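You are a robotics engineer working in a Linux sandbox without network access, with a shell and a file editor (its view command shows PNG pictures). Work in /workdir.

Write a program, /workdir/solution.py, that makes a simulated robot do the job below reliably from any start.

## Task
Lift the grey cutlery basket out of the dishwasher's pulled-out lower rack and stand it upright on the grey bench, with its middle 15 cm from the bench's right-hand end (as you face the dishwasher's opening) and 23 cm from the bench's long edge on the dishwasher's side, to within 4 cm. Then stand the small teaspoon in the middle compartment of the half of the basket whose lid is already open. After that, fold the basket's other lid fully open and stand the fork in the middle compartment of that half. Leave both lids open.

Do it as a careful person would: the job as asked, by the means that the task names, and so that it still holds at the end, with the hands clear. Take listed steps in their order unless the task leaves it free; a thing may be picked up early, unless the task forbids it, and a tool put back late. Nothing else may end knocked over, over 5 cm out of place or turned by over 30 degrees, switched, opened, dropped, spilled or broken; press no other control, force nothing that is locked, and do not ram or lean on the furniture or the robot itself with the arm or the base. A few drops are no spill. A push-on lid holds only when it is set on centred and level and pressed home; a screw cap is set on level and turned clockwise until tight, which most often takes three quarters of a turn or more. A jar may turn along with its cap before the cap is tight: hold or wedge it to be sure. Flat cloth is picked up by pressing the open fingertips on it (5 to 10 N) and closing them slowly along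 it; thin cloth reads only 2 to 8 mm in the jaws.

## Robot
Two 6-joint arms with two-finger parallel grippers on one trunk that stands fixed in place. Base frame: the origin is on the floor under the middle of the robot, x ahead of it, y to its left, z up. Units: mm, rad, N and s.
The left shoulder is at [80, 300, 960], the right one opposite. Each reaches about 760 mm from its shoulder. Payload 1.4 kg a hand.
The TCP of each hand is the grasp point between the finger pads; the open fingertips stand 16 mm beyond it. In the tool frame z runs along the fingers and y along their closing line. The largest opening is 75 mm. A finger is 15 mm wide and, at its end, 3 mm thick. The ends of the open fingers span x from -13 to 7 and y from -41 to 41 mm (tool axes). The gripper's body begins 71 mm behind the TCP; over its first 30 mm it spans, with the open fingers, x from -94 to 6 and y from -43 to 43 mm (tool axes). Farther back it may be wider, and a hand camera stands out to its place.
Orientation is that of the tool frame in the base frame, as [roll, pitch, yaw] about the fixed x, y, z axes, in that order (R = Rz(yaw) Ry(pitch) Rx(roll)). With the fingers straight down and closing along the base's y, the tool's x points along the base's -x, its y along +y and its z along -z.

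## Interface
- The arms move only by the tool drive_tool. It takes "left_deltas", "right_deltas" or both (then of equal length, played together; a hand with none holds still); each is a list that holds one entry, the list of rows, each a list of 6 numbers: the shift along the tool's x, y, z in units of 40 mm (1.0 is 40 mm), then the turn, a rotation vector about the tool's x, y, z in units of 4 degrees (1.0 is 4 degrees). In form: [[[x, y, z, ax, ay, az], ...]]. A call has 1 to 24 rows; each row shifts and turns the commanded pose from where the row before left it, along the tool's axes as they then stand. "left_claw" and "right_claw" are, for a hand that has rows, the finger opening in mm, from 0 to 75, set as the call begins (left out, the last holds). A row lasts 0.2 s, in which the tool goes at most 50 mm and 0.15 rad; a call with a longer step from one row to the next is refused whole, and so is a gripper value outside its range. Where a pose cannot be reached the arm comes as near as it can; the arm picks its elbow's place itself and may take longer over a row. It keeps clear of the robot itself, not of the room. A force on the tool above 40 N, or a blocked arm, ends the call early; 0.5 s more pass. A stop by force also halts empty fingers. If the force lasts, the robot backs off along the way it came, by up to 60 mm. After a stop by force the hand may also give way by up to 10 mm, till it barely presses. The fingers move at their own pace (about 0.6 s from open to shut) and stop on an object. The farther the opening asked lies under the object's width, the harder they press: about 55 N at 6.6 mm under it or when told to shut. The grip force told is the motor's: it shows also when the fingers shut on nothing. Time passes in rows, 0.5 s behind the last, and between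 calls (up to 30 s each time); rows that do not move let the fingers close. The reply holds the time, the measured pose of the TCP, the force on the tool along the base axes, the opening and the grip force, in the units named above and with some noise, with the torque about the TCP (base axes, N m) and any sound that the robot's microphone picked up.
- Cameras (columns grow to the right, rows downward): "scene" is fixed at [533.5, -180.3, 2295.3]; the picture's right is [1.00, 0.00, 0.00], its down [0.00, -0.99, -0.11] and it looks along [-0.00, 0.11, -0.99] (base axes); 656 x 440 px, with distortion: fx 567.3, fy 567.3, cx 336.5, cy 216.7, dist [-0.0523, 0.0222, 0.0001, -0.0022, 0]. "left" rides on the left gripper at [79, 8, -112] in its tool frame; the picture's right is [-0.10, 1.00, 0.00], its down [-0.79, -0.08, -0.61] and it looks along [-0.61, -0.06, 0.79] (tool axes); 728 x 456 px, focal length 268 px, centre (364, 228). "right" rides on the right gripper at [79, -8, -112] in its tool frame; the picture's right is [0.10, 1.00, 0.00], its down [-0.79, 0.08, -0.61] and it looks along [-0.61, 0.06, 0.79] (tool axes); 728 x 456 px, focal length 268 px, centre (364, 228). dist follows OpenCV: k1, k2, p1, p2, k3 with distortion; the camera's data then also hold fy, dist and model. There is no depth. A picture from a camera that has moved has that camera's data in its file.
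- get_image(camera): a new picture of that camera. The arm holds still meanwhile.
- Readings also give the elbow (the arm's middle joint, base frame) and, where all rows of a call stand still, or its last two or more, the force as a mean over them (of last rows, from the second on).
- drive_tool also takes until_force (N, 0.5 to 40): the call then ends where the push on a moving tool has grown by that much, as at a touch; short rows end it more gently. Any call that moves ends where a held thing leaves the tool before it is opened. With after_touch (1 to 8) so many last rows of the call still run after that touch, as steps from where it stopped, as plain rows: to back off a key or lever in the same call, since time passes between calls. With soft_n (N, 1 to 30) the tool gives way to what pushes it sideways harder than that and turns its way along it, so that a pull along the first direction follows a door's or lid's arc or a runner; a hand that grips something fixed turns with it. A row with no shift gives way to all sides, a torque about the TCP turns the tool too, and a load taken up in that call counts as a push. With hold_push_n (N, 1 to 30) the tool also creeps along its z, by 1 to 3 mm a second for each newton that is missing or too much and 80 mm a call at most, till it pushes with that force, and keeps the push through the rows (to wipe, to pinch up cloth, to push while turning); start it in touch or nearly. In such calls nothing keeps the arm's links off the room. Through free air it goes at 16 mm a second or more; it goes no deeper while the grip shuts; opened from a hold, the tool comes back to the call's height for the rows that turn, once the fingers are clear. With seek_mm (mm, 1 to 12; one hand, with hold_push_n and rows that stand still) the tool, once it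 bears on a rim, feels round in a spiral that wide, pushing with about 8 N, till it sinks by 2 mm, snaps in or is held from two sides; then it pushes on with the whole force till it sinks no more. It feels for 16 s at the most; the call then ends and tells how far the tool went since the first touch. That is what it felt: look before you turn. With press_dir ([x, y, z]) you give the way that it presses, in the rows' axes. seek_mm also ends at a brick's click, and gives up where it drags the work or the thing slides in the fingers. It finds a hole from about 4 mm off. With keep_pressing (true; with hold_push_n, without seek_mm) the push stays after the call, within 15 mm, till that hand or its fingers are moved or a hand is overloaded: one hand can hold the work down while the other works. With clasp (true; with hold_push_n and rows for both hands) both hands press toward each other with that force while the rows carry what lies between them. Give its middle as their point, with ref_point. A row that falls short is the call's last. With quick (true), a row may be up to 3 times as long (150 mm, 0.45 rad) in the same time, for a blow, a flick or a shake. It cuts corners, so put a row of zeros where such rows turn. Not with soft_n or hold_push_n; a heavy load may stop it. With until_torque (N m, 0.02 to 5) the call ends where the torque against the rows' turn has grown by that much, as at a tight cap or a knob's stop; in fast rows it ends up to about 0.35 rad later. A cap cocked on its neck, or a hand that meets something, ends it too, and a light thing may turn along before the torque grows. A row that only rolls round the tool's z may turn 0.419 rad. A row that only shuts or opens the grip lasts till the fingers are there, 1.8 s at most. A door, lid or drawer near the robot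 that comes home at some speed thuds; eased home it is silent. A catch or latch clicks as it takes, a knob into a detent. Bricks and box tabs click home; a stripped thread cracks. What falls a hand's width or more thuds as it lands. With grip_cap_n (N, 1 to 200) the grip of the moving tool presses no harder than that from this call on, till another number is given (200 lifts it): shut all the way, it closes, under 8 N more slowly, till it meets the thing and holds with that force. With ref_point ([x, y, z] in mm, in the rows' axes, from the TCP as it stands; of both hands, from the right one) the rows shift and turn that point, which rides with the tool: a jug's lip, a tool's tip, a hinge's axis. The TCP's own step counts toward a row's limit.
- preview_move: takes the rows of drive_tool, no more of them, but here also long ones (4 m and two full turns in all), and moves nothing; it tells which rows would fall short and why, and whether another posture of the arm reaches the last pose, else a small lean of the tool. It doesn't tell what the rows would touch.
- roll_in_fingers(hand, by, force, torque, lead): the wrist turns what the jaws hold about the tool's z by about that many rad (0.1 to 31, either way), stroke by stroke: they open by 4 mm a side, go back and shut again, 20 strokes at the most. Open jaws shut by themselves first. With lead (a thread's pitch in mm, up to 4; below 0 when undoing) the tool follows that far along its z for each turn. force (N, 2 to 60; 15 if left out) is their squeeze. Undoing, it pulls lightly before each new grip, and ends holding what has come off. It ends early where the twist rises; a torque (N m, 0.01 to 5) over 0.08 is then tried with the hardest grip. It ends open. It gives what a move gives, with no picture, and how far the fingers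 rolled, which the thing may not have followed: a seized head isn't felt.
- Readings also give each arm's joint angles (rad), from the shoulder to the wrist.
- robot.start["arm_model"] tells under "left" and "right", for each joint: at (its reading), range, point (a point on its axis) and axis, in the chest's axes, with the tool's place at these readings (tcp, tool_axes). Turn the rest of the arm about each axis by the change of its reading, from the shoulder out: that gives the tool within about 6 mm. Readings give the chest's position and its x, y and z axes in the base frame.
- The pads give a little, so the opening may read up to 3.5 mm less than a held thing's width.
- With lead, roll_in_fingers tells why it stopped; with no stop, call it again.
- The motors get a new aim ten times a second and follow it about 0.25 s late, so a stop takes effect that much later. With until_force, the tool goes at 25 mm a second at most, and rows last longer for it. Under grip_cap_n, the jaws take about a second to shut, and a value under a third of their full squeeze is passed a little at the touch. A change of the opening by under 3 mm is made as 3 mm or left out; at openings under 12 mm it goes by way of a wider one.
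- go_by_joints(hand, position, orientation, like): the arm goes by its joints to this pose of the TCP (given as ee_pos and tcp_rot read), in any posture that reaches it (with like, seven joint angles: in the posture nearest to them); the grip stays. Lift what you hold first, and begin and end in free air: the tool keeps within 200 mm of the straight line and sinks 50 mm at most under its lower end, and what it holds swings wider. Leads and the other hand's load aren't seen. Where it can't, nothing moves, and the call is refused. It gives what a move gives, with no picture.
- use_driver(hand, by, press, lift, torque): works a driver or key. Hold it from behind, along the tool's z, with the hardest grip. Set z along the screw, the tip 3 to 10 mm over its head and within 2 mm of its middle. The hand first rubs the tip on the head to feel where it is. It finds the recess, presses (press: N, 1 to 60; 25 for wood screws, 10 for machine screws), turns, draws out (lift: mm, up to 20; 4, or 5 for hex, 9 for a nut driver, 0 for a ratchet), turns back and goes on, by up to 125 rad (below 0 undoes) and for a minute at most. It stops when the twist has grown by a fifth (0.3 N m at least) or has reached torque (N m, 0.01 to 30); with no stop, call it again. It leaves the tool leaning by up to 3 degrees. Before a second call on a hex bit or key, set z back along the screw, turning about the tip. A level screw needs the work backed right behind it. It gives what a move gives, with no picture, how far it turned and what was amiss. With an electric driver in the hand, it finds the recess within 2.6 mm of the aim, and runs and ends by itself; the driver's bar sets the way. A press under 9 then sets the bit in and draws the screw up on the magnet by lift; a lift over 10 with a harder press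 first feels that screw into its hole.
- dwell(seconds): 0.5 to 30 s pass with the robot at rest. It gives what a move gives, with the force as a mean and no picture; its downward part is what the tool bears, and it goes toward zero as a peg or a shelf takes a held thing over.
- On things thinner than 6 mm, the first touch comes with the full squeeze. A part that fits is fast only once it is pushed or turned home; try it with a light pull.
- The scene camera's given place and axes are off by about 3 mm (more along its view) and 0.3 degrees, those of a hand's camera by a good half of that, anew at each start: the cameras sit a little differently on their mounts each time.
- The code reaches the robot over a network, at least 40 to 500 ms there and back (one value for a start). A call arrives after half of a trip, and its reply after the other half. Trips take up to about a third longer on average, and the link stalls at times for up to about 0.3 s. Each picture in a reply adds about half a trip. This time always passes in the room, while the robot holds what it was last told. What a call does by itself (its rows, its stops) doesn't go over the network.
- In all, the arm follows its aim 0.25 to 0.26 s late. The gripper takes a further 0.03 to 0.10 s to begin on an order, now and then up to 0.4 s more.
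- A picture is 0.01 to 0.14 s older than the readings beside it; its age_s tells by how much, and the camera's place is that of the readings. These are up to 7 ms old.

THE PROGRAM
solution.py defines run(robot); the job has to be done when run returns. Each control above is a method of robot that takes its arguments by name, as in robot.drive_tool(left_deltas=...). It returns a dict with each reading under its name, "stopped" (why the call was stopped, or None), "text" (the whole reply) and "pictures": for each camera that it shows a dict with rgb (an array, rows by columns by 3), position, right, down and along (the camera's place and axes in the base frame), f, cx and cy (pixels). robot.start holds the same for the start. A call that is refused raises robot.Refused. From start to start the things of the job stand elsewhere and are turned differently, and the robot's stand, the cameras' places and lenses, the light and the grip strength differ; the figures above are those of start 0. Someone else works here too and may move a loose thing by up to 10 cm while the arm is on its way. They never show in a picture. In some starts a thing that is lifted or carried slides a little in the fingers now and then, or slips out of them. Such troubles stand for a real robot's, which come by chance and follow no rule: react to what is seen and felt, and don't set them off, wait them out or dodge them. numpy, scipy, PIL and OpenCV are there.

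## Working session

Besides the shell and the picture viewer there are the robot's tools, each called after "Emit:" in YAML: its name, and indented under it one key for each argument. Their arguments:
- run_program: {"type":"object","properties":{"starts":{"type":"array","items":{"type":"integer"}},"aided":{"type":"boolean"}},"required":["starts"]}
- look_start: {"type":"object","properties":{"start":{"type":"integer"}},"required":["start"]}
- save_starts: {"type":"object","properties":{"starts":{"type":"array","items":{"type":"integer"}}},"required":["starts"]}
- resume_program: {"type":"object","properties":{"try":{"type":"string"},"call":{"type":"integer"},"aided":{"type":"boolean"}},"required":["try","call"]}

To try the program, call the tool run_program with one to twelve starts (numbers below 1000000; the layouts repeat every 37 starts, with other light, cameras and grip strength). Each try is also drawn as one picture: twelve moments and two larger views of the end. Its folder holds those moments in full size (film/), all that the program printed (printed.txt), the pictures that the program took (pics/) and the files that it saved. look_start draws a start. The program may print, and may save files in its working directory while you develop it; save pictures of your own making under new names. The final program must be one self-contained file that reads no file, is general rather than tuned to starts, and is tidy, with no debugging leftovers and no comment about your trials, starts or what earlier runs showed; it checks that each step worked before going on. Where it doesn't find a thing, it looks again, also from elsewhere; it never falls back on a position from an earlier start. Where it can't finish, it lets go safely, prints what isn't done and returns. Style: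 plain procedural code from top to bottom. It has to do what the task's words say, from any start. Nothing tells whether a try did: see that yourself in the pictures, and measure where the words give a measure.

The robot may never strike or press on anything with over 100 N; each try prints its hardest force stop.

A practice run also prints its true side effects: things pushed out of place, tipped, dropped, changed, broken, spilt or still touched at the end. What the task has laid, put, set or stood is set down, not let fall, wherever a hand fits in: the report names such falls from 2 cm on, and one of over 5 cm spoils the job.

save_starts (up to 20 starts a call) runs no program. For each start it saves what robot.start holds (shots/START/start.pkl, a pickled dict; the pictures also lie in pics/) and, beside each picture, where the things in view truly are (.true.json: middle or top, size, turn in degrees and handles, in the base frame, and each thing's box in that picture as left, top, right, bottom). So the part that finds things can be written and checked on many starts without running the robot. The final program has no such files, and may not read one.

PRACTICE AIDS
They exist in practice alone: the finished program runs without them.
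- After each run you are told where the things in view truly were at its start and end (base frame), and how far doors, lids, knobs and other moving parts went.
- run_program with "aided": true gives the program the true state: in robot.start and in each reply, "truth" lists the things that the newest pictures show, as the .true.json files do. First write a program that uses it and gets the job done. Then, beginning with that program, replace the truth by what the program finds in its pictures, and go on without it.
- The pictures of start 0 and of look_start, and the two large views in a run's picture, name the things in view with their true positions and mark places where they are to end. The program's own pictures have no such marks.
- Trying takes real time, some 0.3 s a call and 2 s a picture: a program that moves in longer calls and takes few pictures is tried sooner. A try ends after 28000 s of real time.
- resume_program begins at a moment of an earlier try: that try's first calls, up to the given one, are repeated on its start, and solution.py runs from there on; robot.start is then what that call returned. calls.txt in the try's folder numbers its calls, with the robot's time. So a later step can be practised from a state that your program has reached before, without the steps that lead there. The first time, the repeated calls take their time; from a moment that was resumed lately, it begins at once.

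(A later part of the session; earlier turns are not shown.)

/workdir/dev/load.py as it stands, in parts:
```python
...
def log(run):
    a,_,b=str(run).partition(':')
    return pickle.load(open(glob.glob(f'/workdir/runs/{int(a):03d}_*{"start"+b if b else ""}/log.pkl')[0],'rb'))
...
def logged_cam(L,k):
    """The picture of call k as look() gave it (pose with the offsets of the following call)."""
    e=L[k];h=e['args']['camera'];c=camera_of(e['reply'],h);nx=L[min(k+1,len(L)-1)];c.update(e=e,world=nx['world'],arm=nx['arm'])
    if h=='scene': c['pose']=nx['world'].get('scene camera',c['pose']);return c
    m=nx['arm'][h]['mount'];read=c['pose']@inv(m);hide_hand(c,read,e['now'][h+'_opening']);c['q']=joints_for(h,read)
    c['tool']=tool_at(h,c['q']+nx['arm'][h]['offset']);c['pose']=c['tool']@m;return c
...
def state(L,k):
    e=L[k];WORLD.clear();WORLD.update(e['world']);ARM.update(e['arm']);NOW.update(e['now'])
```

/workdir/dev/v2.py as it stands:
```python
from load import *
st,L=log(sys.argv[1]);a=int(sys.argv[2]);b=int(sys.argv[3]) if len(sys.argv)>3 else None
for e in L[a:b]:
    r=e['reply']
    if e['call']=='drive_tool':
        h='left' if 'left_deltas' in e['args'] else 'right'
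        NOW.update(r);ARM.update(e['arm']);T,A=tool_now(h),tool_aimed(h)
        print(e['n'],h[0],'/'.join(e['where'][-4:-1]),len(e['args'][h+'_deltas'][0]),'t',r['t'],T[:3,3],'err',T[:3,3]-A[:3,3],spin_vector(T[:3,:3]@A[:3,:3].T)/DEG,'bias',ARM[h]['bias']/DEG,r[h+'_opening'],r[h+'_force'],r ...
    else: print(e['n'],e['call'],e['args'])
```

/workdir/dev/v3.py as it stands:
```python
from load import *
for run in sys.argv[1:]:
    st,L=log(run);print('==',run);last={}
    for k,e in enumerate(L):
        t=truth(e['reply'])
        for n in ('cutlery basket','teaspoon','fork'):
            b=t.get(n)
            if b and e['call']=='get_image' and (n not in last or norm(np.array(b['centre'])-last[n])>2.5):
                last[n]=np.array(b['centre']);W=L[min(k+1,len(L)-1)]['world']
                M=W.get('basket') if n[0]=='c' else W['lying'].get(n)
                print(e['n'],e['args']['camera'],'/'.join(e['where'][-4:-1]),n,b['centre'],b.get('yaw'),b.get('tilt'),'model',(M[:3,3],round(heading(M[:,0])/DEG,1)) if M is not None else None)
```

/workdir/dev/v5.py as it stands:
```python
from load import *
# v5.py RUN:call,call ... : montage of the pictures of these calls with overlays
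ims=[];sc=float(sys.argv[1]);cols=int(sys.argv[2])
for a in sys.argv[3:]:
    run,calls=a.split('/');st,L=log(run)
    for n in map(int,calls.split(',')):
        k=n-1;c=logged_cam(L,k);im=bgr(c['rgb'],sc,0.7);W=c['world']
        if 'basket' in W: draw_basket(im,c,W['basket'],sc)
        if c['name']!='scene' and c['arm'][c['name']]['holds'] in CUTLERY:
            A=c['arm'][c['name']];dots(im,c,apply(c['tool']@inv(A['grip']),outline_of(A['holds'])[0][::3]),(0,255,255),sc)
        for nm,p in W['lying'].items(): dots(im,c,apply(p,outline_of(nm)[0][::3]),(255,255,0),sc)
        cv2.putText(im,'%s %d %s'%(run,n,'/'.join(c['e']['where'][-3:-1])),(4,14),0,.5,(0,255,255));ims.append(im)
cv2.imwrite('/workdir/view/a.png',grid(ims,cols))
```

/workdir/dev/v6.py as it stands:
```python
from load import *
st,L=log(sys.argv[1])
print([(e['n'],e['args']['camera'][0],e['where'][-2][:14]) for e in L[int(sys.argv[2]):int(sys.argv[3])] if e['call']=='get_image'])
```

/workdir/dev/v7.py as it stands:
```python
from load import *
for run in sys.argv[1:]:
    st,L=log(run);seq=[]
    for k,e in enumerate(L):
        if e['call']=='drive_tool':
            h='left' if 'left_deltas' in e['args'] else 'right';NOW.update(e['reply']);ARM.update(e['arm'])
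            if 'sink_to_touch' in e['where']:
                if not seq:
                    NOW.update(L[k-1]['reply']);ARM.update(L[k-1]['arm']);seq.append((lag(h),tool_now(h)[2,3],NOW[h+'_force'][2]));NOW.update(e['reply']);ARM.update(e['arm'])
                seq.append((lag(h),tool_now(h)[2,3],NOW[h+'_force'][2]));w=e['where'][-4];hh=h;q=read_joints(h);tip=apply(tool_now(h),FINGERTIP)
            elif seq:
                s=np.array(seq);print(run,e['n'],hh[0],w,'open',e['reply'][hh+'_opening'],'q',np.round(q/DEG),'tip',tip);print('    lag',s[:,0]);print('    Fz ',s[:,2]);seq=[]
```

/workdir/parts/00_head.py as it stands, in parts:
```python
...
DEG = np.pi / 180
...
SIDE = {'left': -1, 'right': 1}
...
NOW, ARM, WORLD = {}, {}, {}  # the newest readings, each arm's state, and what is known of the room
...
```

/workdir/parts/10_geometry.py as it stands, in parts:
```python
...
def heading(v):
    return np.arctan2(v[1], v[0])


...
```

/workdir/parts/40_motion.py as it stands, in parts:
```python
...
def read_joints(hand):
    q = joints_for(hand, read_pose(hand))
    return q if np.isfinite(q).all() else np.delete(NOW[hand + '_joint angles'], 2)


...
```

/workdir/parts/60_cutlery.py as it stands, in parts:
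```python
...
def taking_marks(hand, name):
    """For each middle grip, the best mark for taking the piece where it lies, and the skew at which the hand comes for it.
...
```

```bash
cd /workdir && export OMP_NUM_THREADS=1 OPENBLAS_NUM_THREADS=1 && python3 dev/v7.py 18:0 18:8 18:13; python3 dev/v3.py 18:13
```

```text
18:0 45 r set_basket_down open 13.5 q [ 22.  27. 145. -73.  31.  77.] tip [339.4  -1.4 928.4]
    lag [-10.1  -9.6 -10.   -9.6  -9.6  -6.8  -5.4  -3.   -0.3   3.1]
    Fz  [ 0.3  0.2 -0.4  0.   1.6  0.6  1.7  2.4  4.3  3.9]
18:0 71 l pick_up open 7.8 q [-20.  43. 134.  -7.  58. 109.] tip [402.2 287.  712.6]
    lag [ 0.5 -0.7 -0.4 -0.3 -0.2  1.1  5.2]
    Fz  [2.7 2.7 2.6 3.4 2.9 5.7 6. ]
18:0 100 l put_in_basket open 7.8 q [ 31.  31. 109.  30.  37. -77.] tip [332.2  -6.2 831.6]
    lag [ 0.4  0.4 -0.   0.5  0.2  0.7  1.5  5.5]
    Fz  [1.4 2.1 2.6 1.9 1.4 2.  2.5 4. ]
18:0 139 l pick_up open 14.6 q [ -6.  42. 143.  15.  63.  57.] tip [210.7 196.4 712.7]
    lag [-0.2  0.8  1.1  0.5  3.6  7. ]
    Fz  [ 1.2  1.9  2.2  1.9  6.7 10.4]
18:0 154 l lay_down open 14.6 q [-24.  40. 154. -16.  57.  97.] tip [301.4 259.5 712.4]
    lag [-0.7  0.2  0.1 -0.5  0.1 -0.2  1.2  4.9  8.6]
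    Fz  [-1.2  2.2  1.2  0.5  3.7  1.4  5.7 12.  19.9]
18:0 172 r pick_up open 0.0 q [ 58.  70.  55.  25.  55. -52.] tip [308.2 244.8 727.2]
    lag [-0.2  1.5  1.2  5.5]
    Fz  [2.6 2.2 1.4 1.8]
18:0 211 r pick_up open 9.9 q [ 57.  71.  56.  24.  54. -52.] tip [308.4 242.5 715.1]
    lag [ 1.2  5.7  9.9 11.  10.9  9.1  9.9 10.4 14.2]
    Fz  [-3.  -1.1  1.5  3.3  2.2 -0.4  2.1  2.4  2.9]
18:0 239 r put_in_basket open 9.9 q [ 13.   9. 145.   4.  42. 112.] tip [322.2 -74.8 872.9]
    lag [-0.3 -0.6  0.3 -0.1  0.2  3.5  6.7]
    Fz  [3.9 1.7 1.9 0.9 1.2 2.8 4.7]
18:8 29 l pick_up open 8.2 q [ 30.  46. 106.  39.  87.  31.] tip [310.4 120.6 714.4]
    lag [0.2 0.5 0.5 0.2 0.6 4.3 8.1]
    Fz  [2.  1.8 1.5 2.8 2.9 4.9 6.8]
18:8 42 l lay_down open 8.0 q [ 34.  40. 122.  24. 105. -88.] tip [357.2 203.4 714.2]
    lag [ 0.1  0.1 -0.2  1.4  2.3  2.1  5.2]
    Fz  [2.6 3.2 1.4 1.4 3.  2.  5. ]
18:8 74 r set_basket_down open 13.4 q [ 20.  27. 147. -74.  30.  79.] tip [336.9 -12.9 927.4]
    lag [-12.3 -11.9 -11.4 -11.3 -11.4  -9.1  -7.   -5.1  -2.7   0.6   3.5]
    Fz  [ 0.1 -0.8  0.5 -0.4  1.8  0.9  2.8  2.8  5.5  3.6  6.5]
18:8 99 l pick_up open 6.3 q [12. 72. 48. 56. 94. 22.] tip [551.4 193.4 716.7]
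    lag [-1.1 -3.   0.2  4.1  7.9]
    Fz  [-0.5 -1.6  2.4  4.   5.4]
18:8 113 l lay_down open 6.3 q [  6.  68.  58.  55.  84. -70.] tip [552.5 268.1 715.9]
    lag [ 0.3 -1.9 -0.7 -0.1  3.4  6.   7.2 10.9]
    Fz  [1.  1.6 1.4 1.  1.5 3.7 3.8 5.9]
18:8 162 l pick_up open 7.8 q [-16.  69.  71.  43.  57.  90.] tip [545.  297.6 715.2]
    lag [0.1 1.4 1.5 0.2 1.3 3.  6.8]
    Fz  [2.2 2.  1.8 2.2 1.7 3.9 5.3]
18:8 192 l put_in_basket open 7.5 q [ 32.  31. 108.  24.  44. -60.] tip [353.8 -10.1 830. ]
    lag [2.  2.4 2.1 2.8 2.  1.7 2.4 3.6 7.6]
    Fz  [1.4 2.6 0.9 1.  1.3 1.4 1.7 1.9 3.5]
18:8 229 l pick_up open 8.2 q [ 26.  36. 124.  23.  91. -96.] tip [356.8 204.4 711.6]
    lag [-0.4  0.1  0.   0.5  1.3  5.2]
    Fz  [0.3 2.2 1.5 2.8 4.3 6.9]
18:8 244 l lay_down open 8.2 q [ 27.  44. 107.  33.  91.  21.] tip [345.6 140.1 712.9]
    lag [-0.4 -0.8 -1.   0.7  1.7  1.5  4.9  8.8]
    Fz  [1.3 1.8 2.5 3.  2.6 3.  7.2 9.9]
18:8 284 r pick_up open 9.5 q [  71.   63.   72.   39.  104. -109.] tip [306.8 149.2 710.2]
    lag [-0.3  3.4  1.8  2.3  2.6  2.3  6.1]
    Fz  [-1.5  1.3  2.   1.6  3.7  1.6  3.8]
18:8 313 r put_in_basket open 9.5 q [ 21.   5. 167. -62.  46. -19.] tip [323.5 -76.1 871.8]
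    lag [-1.4 -1.5 -1.4 -1.5  0.2  3.3  6.6]
    Fz  [3.  3.2 2.6 3.3 2.9 3.3 4.7]
18:13 48 r set_basket_down open 13.4 q [ 13.  24. 153. -76.  30.  79.] tip [335.8 -53.4 930.7]
    lag [-8.1 -7.9 -8.4 -6.8 -5.5 -3.  -0.8  1.   3.5  6.7]
    Fz  [0.3 2.3 1.3 0.6 2.6 2.2 2.  3.1 3.7 6.9]
18:13 79 l pick_up open 1.8 q [  7.  79.  44.  50.  64. 102.] tip [594.  118.2 709.3]
    lag [-1.1  0.8 -0.6 -0.   1.4  4.8  8.9]
    Fz  [-2.1  2.2  2.4  4.6  1.6  5.3  5.6]
18:13 109 l pick_up open 1.6 q [ 10.  71.  55.  35.  51. -65.] tip [599.  122.7 713.4]
    lag [-2.4  1.3  2.9  4.6  6.3  9.8]
    Fz  [-0.4  1.7  2.1  2.8  3.6  5.7]
18:13 138 l pick_up open 1.8 q [ 10.  68.  62.  27.  52. -60.] tip [596.9 123.9 713.4]
    lag [-0.8  0.4 -1.7  0.6  4.1  7.9]
    Fz  [-0.9  3.4  2.3  2.3  4.9  7.1]
18:13 167 l pick_up open 6.2 q [  5.  77.  52.  40.  57. 104.] tip [601.1 121.1 709.8]
    lag [ 0.1  3.7 10.1 12.6 11.1  9.8 10.8 11.2 15.1]
    Fz  [-3.2  1.5  2.4  1.9  2.4  2.9  2.   3.4  3.4]
18:13 185 l lay_down open 6.2 q [ 16.  66.  77.  58. 118. -51.] tip [431.1 313.2 711.6]
    lag [-0.3  0.1 -0.3  0.4 -0.1  0.1  0.9  4.1  7.6]
    Fz  [0.6 3.3 1.3 2.5 1.3 1.9 0.5 3.9 4. ]
18:13 208 l pick_up open 7.5 q [-26.  52. 107.  25.  56.  77.] tip [428.7 329.3 709. ]
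    lag [0.7 1.9 3.5 2.9 2.1 3.6 7. ]
    Fz  [ 2.3 -0.6  2.4  2.1  2.5  3.5  6.2]
== 18:13
3 scene get_bearings/survey/look_from_above cutlery basket [696.0, -286.0, 946.0] 165.0 0 model (array([ 699.2, -286.8,  837.2]), np.float64(164.8))
3 scene get_bearings/survey/look_from_above teaspoon [599.0, 150.0, 717.0] 82.0 0 model None
3 scene get_bearings/survey/look_from_above fork [289.0, 130.0, 721.0] -168.0 0 model None
33 scene place_basket/set_basket_down/sight_held_basket cutlery basket [338.0, -78.0, 1022.0] -105.0 9 model (array([ 696.7, -286. ,  836.4]), np.float64(164.1))
36 scene place_basket/set_basket_down/sight_held_basket cutlery basket [329.0, -78.0, 948.0] -106.0 10 model (array([ 696.7, -286. ,  836.4]), np.float64(164.1))
54 scene find_basket/<genexpr>/look_from_above cutlery basket [331.0, -92.0, 819.0] -104.0 0 model (array([334.3, -93.2, 710. ]), np.float64(-104.0))
84 scene stand_piece/find_piece/look_from_above teaspoon [607.0, 150.0, 717.0] 70.0 13 model None
143 scene stand_piece/find_piece/look_from_above teaspoon [603.0, 154.0, 717.0] 81.0 13 model None
172 left stand_piece/pick_up/sight_held_piece teaspoon [596.0, 156.0, 782.0] 95.0 18 model None
189 scene find_basket/<genexpr>/look_from_above teaspoon [443.0, 284.0, 717.0] -73.0 18 model (array([438.7, 285.4, 710. ]), np.float64(-69.9))
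211 left stand_piece/pick_up/sight_held_piece teaspoon [441.0, 284.0, 785.0] -73.0 18 model None
214 left put_in_basket/measure_basket/look_from teaspoon [365.0, 22.0, 926.0] 98.0 97 model None
219 scene stand_piece/find_piece/look_from_above teaspoon [191.0, 303.0, 1015.0] -172.0 93 model None
221 left stand_piece/find_piece/look_from teaspoon [298.0, 132.0, 838.0] 139.0 92 model None
223 left stand_piece/find_piece/look_from teaspoon [320.0, 122.0, 851.0] 145.0 93 model None
225 left stand_piece/find_piece/look_from teaspoon [530.0, 128.0, 846.0] 51.0 91 model None
228 left stand_piece/find_piece/look_from teaspoon [409.0, 188.0, 715.0] 84.0 150 model None
```

```bash
cd /workdir && export OMP_NUM_THREADS=1 OPENBLAS_NUM_THREADS=1 && python3 dev/v5.py 0.9 3 18:13/70,98,154,172,197,211,214,221,225; python3 dev/v2.py 18:13 205 228 | cut -c1-200
```

```text
206 l pick_up/sink_to_touch/glide 1 t 444.0 [426.8 335.4 724.5] err [2.8 0.5 3.6] [ 0.1 -0.4  0.3] bias [-0.  -0.2  0.2  0.2  0.   0.1] 49.9 [-1.5, 0.8, 3.5]  
207 l pick_up/sink_to_touch/glide 1 t 445.1 [426.8 335.6 723.9] err [2.8 0.7 7. ] [-0.5 -0.2  0.4] bias [-0.  -0.2  0.2  0.2  0.   0.1] 50.1 [-5.5, -2.2, 6.2]  
208 l pick_up/take_hold/set_claw 3 t 447.0 [427.2 334.6 723.9] err [ 3.2 -0.3  7. ] [-1.2 -0.3  0.4] bias [-0.  -0.2  0.2  0.2  0.   0.1] 7.5 [-2.8, 0.2, 4.4]  
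209 l stand_piece/pick_up/glide 7 t 449.3 [423.4 332.6 794.8] err [-0.7 -2.3 -2.1] [-0.8  0.3  0.5] bias [-0.  -0.2  0.2  0.2  0.   0.1] 7.5 [-0.2, 0.1, -2.6]  
210 l pick_up/glide/settle 1 t 450.4 [422.9 335.4 795.9] err [-1.1  0.4 -1. ] [ 0.3  0.4 -0.3] bias [-0.1 -0.5 -0.2  0.8  0.6 -0.4] 7.5 [1.4, 0.6, -3.8]  
211 get_image {'camera': 'left'}
212 l measure_basket/look_from/travel 24 t 457.1 [407.6 128.3 914. ] err [ 44.  114.1 -70.7] [12.2 34.8 56.8] bias [-0.1 -0.5 -0.2  0.8  0.6 -0.4] 7.7 [-1.3, 1.3, -2.3]  
213 l measure_basket/look_from/travel 12 t 460.4 [364.2  18.7 982.6] err [ 0.6  4.5 -2.1] [ 0.8 -0.1 -0. ] bias [-0.1 -0.5 -0.2  0.8  0.6 -0.4] 0.8 [-2.4, 0.6, -3.3]  
214 get_image {'camera': 'left'}
215 l stand_piece/put_in_basket/travel 12 t 464.8 [ 357.7  -20.3 1002.3] err [1.  3.  3.3] [ 0.2 -1.   0.1] bias [-0.1 -0.5 -0.2  0.8  0.6 -0.4] 0.6 [0.3, 0.7, 2.0]  
216 l put_in_basket/travel/settle 1 t 466.0 [357.1 -21.3 997.4] err [ 0.4  1.9 -1.6] [0.6 0.3 0.3] bias [ 0.1  0.1 -0.2  0.4  0.   0.1] 0.6 [-0.3, 0.1, 0.4]  
217 l recover/come_free/set_claw 3 t 467.5 [357.1 -21.3 997.4] err [ 0.4  1.9 -1.6] [0.7 0.3 0.3] bias [ 0.1  0.1 -0.2  0.4  0.   0.1] 0.6 [-0.7, 0.8, 0.9]  
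218 l look_from_above/park/travel 21 t 472.7 [ 193.9  298.  1076.6] err [ 0.  -1.  -0.4] [ 0.  -0.1  0.2] bias [ 0.1  0.1 -0.2  0.4  0.   0.1] 0.6 [0.7, 0.9, 2.8]  
219 get_image {'camera': 'scene'}
220 l find_piece/look_from/travel 18 t 482.1 [321.9  95.6 873.9] err [0.8 0.4 0.3] [-0.  -0.3 -0.1] bias [ 0.1  0.1 -0.2  0.4  0.   0.1] 0.6 [-6.0, 5.4, -0.4]  
221 get_image {'camera': 'left'}
222 l find_piece/look_from/travel 2 t 485.7 [345.4  91.9 890.3] err [-0.5  0.3 -1.2] [ 0.2 -0.1 -0. ] bias [ 0.1  0.1 -0.2  0.4  0.   0.1] 0.6 [-1.2, 0.2, -0.9]  
223 get_image {'camera': 'left'}
224 l find_piece/look_from/travel 15 t 491.9 [495.8  96.  884.3] err [-0.9  0.9  0.2] [0.2 0.3 0.1] bias [ 0.1  0.1 -0.2  0.4  0.   0.1] 0.6 [-5.4, 4.1, -2.1]  
225 get_image {'camera': 'left'}
226 l find_piece/look_from/travel 18 t 497.9 [416.3 206.  872. ] err [ 67.8 -44.5  -3.4] [ -4.1  -1.  -35.3] bias [ 0.1  0.1 -0.2  0.4  0.   0.1] 0.0 [0.2, 0.5, -0.1] stopped in row 11 (left hand): th
227 l find_piece/look_from/travel 6 t 500.1 [507.6 253.1 879.7] err [-0.1  0.3 -1.5] [0.  0.1 0.1] bias [0. 0. 0. 0. 0. 0.] 0.0 [-0.4, -0.6, -0.8]  
228 get_image {'camera': 'left'}
```

View /workdir/view/a.png

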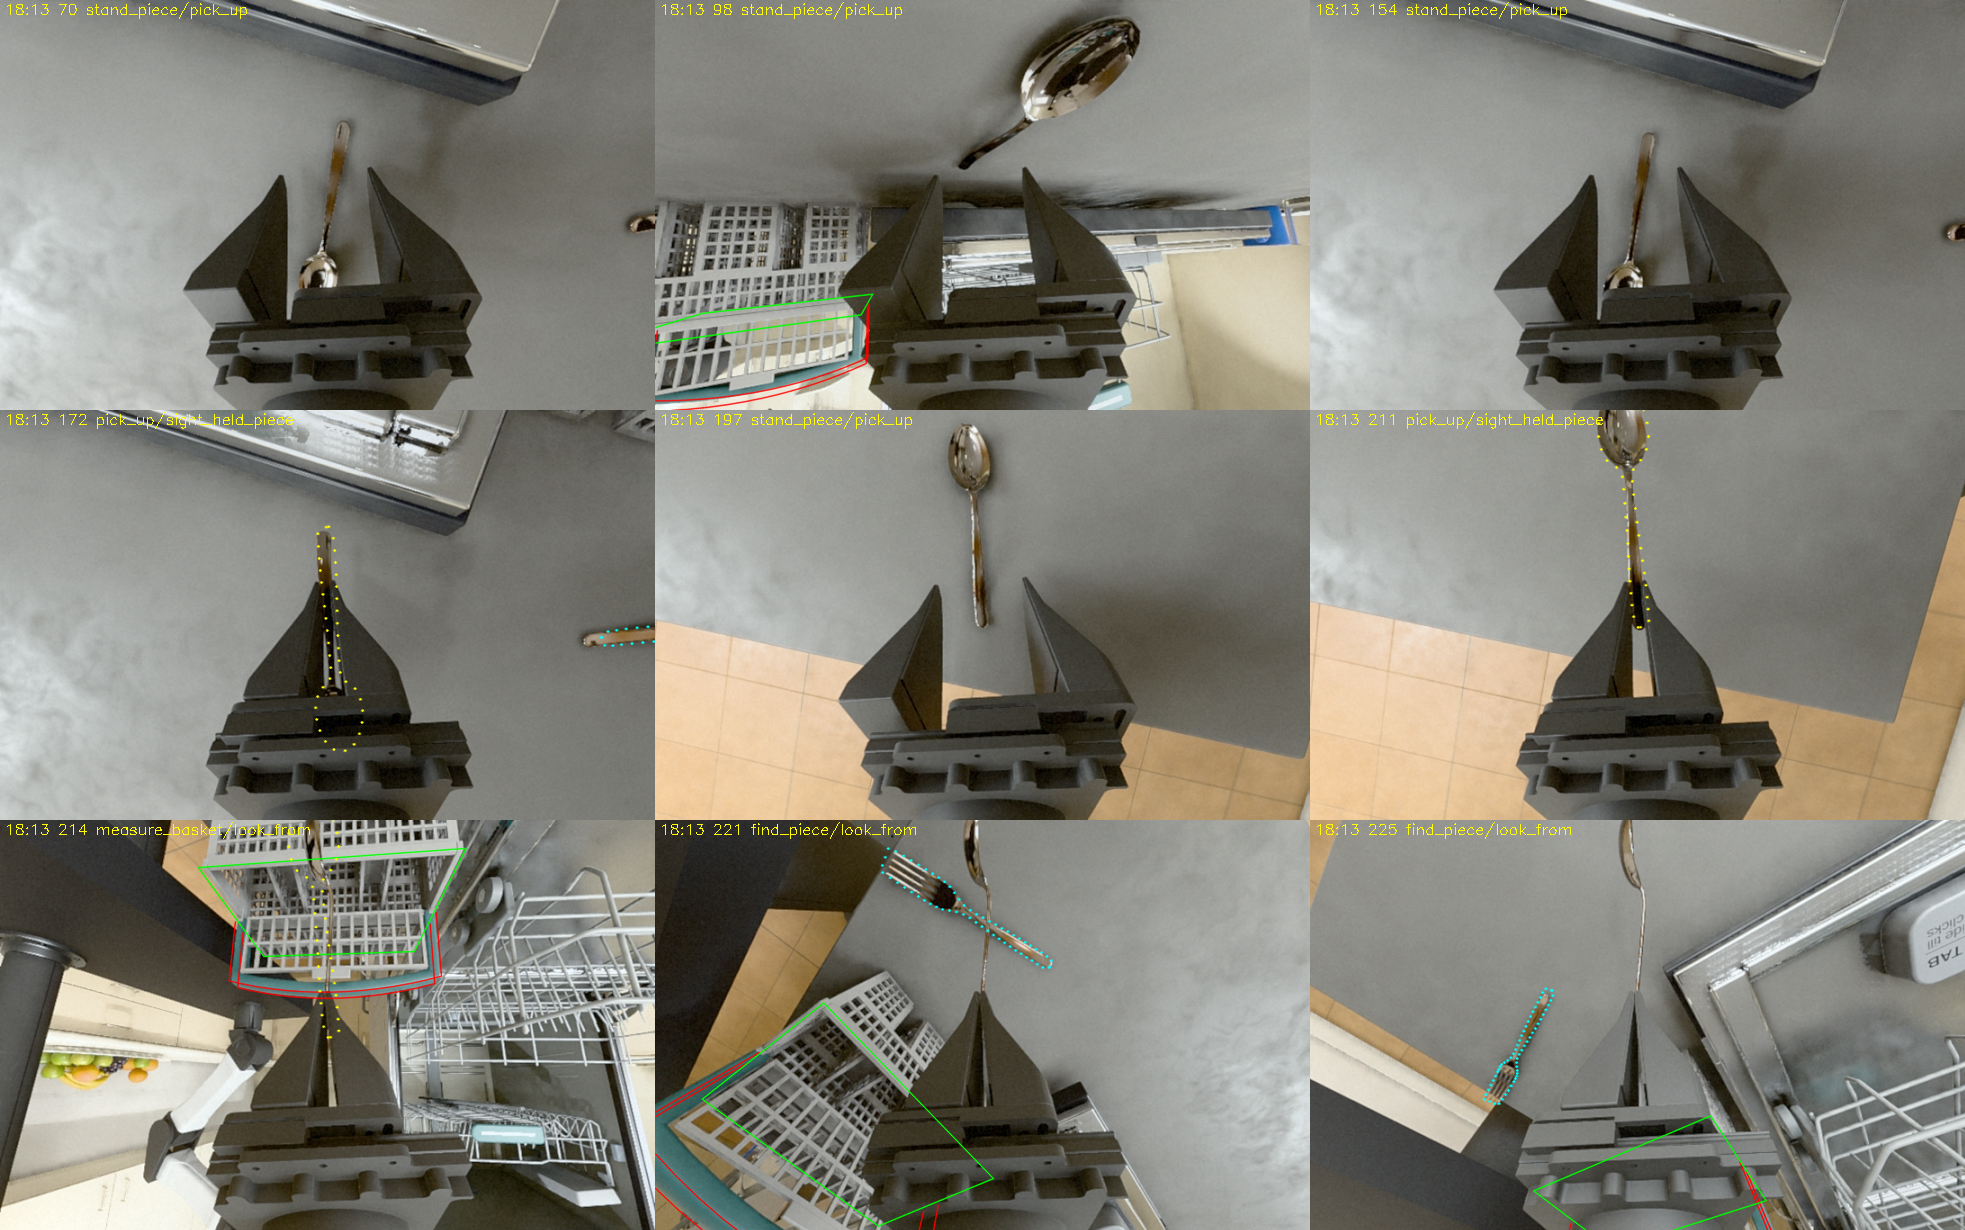

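```bash
cd /workdir && export OMP_NUM_THREADS=1 OPENBLAS_NUM_THREADS=1 && sed -n 40,90p dev/load.py; cat > dev/t65.py <<'E'
from load import *
st,L=log('18:13');state(L,240)
print(WORLD['lying'].keys(),{n:(p[:3,3],heading(p[:,0])/DEG) for n,p in WORLD['lying'].items()})
c=logged_cam(L,237)
for e in (237,239,240):
    print(e,{n:(p[:3,3],heading(p[:,0])/DEG) for n,p in L[e]['world']['lying'].items()})
state(L,239)
for h in SIDE: print(h,taking_marks(h,'teaspoon')[0].round(),ARM[h]['offset']/DEG,read_joints(h)/DEG)
E
python3 dev/t65.py
```

```text
            out.append(c)
    return out
def truth(r): return {t['name']:t for t in r.get('truth',[])}
def dots(im,c,P,col=(0,0,255),sc=1):
    for uv in project(c,P): cv2.circle(im,tuple(np.int32(np.clip(((uv+.5)*sc-.5)*16,-3e4,3e4)).tolist()),12,col,-1,cv2.LINE_AA,4)
def draw_basket(im,c,B,sc=1,col=(0,0,255)):
    y=np.linspace(-112.2,112.2,15);z=BAR_MIDDLE+5.7-BAR_BOW*(y/POST)**2
    for x in(-10.2,10.2): draw(im,c,apply(B,np.vstack([[x,-112.2,131],np.c_[0*y+x,y,z],[x,112.2,131]])),col,sc)
    draw(im,c,apply(B,[[81,-112,127],[81,112,127],[-81,112,127],[-81,-112,127],[81,-112,127]]),(0,255,0),sc)
class Replay:
    """Feeds logged pictures to look()."""
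    def __init__(s): s.e=None
    def get_image(s,camera): return s.e['reply']
def replay_looks(run):
    st,L=log(run);R=Replay();NOW.update(st);WORLD.update(robot=R,lying={},standing={})
    c=camera_of(st,'scene');WORLD['washer'],WORLD['basket']=find_dishwasher(c);WORLD['bench']=find_bench(c,WORLD['washer']);WORLD['lids']={1:0,-1:LID_OPEN}
    for h in SIDE: ARM[h]=dict(offset=np.zeros(6),claw=75,load=NO_LOAD,sightings=[],mount=inv(read_pose(h))@camera_of(st,h)['pose'])
    for e in L:
        if e['call']=='get_image' and e['args']['camera']!='scene':
            R.e=e;NOW.update(e['now']);h=e['args']['camera'];c=look(h);c.update(name=h,e=e);yield c
def logged_cam(L,k):
    """The picture of call k as look() gave it (pose with the offsets of the following call)."""
    e=L[k];h=e['args']['camera'];c=camera_of(e['reply'],h);nx=L[min(k+1,len(L)-1)];c.update(e=e,world=nx['world'],arm=nx['arm'])
    if h=='scene': c['pose']=nx['world'].get('scene camera',c['pose']);return c
    m=nx['arm'][h]['mount'];read=c['pose']@inv(m);hide_hand(c,read,e['now'][h+'_opening']);c['q']=joints_for(h,read)
    c['tool']=tool_at(h,c['q']+nx['arm'][h]['offset']);c['pose']=c['tool']@m;return c
def all_cams(run):
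    st,L=log(run);return [logged_cam(L,k) for k,e in enumerate(L) if e['call']=='get_image']
def limits(hand,P,boxes,claw,load=NO_LOAD,n=4):
    q=joints_to_reach(hand,P)[None];c,r=arm_balls(hand,q+ARM[hand]['offset'],claw,load);nh=len(hand_balls(claw));out=[]
    G=np.array([box_distance((boxes[0][k:k+1],boxes[1][k:k+1]),c)[0]-r for k in range(len(boxes[0]))])
    for k in np.argsort(G.min(1))[:n]:
        b=G[k].argmin();nm='hand%s'%hand_balls(claw)[b].round() if b<nh else 'load' if b<nh+len(load) else 'limb%d'%(b-nh-len(load))
        out.append('%.0f %s~box%s'%(G[k,b],nm,(2*boxes[1][k]).round()))
    return ' | '.join(out)+' joints %.0f'%(joint_room(q)[0]/DEG)
def state(L,k):
    e=L[k];WORLD.clear();WORLD.update(e['world']);ARM.update(e['arm']);NOW.update(e['now'])
dict_keys(['fork']) {'fork': (array([302.2, 128.5, 719.8]), np.float64(-168.47372672886445))}
237 {'fork': (array([302.2, 128.5, 719.8]), np.float64(-168.47372672886445))}
239 {'fork': (array([302.2, 128.5, 719.8]), np.float64(-168.47372672886445)), 'teaspoon': (array([403.9, 183.5, 705.9]), np.float64(85.20865751603834))}
240 {'fork': (array([302.2, 128.5, 719.8]), np.float64(-168.47372672886445))}
left [-17. -19. -13.  -4.  -9.  -4.  -8.  -7.  -9.  -8.  -7. -11.  -6.  -9.  -3.  -6.  -3.  -5.  -2.  -3.] [ 0.1  1.1 -1.3  1.8  0.2  1.8] [ -0.9 -45.1 111.8  77.7  89.5  -0.4]
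right [  -7.  -23.  -10.  -24.   -9.  -25. -205.  -41. -205. -205. -205. -205. -205. -205. -205. -205. -205. -205. -205. -205.] [-0.4  0.1 -0.1  0.2 -0.1  1.3] [  0.  -45.1 112.   78.2  90.    0.4]
```

```bash
cd /workdir && export OMP_NUM_THREADS=1 OPENBLAS_NUM_THREADS=1 && python3 dev/v6.py 18:8 110 312; python3 dev/v5.py 0.9 3 18:8/120,127,135,140,250,257 2>&1 | tail -3
```

```text
[(117, 's', 'look_from_abov'), (120, 'l', 'look_from'), (127, 'l', 'pick_up'), (129, 's', 'look_from_abov'), (131, 'l', 'look_from'), (133, 's', 'look_from_abov'), (136, 'l', 'look_from'), (140, 'l', 'pick_up'), (142, 's', 'look_from_abov'), (144, 'l', 'look_from'), (146, 's', 'look_from_abov'), (149, 'l', 'look_from'), (154, 'l', 'pick_up'), (165, 'l', 'sight_held_pie'), (168, 'l', 'look_from'), (171, 'l', 'sight_held_pie'), (176, 'l', 'put_in_basket'), (191, 'l', 'put_in_basket'), (195, 'l', 'put_in_basket'), (197, 's', 'look_from_abov'), (199, 'r', 'look_from'), (211, 's', 'look_from_abov'), (213, 'r', 'look_from'), (215, 's', 'look_from_abov'), (218, 'l', 'look_from'), (222, 'l', 'pick_up'), (232, 'l', 'sight_held_pie'), (248, 's', 'look_from_abov'), (252, 'r', 'look_from'), (257, 'r', 'pick_up'), (260, 's', 'look_from_abov'), (262, 'l', 'look_from'), (264, 's', 'look_from_abov'), (268, 'r', 'look_from'), (274, 'r', 'pick_up'), (290, 'r', 'sight_held_pie'), (293, 'r', 'look_from'), (297, 'r', 'sight_held_pie'), (300, 'r', 'put_in_basket'), (312, 'r', 'put_in_basket')]
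    e=L[k];h=e['args']['camera'];c=camera_of(e['reply'],h);nx=L[min(k+1,len(L)-1)];c.update(e=e,world=nx['world'],arm=nx['arm'])
             ~~~~~~~~~^^^^^^^^^^
KeyError: 'camera'
```

```bash
cd /workdir && export OMP_NUM_THREADS=1 OPENBLAS_NUM_THREADS=1 && python3 dev/v5.py 0.9 3 18:8/120,127,140,154,252,257,191,195,312
```

```text
(no output)
```

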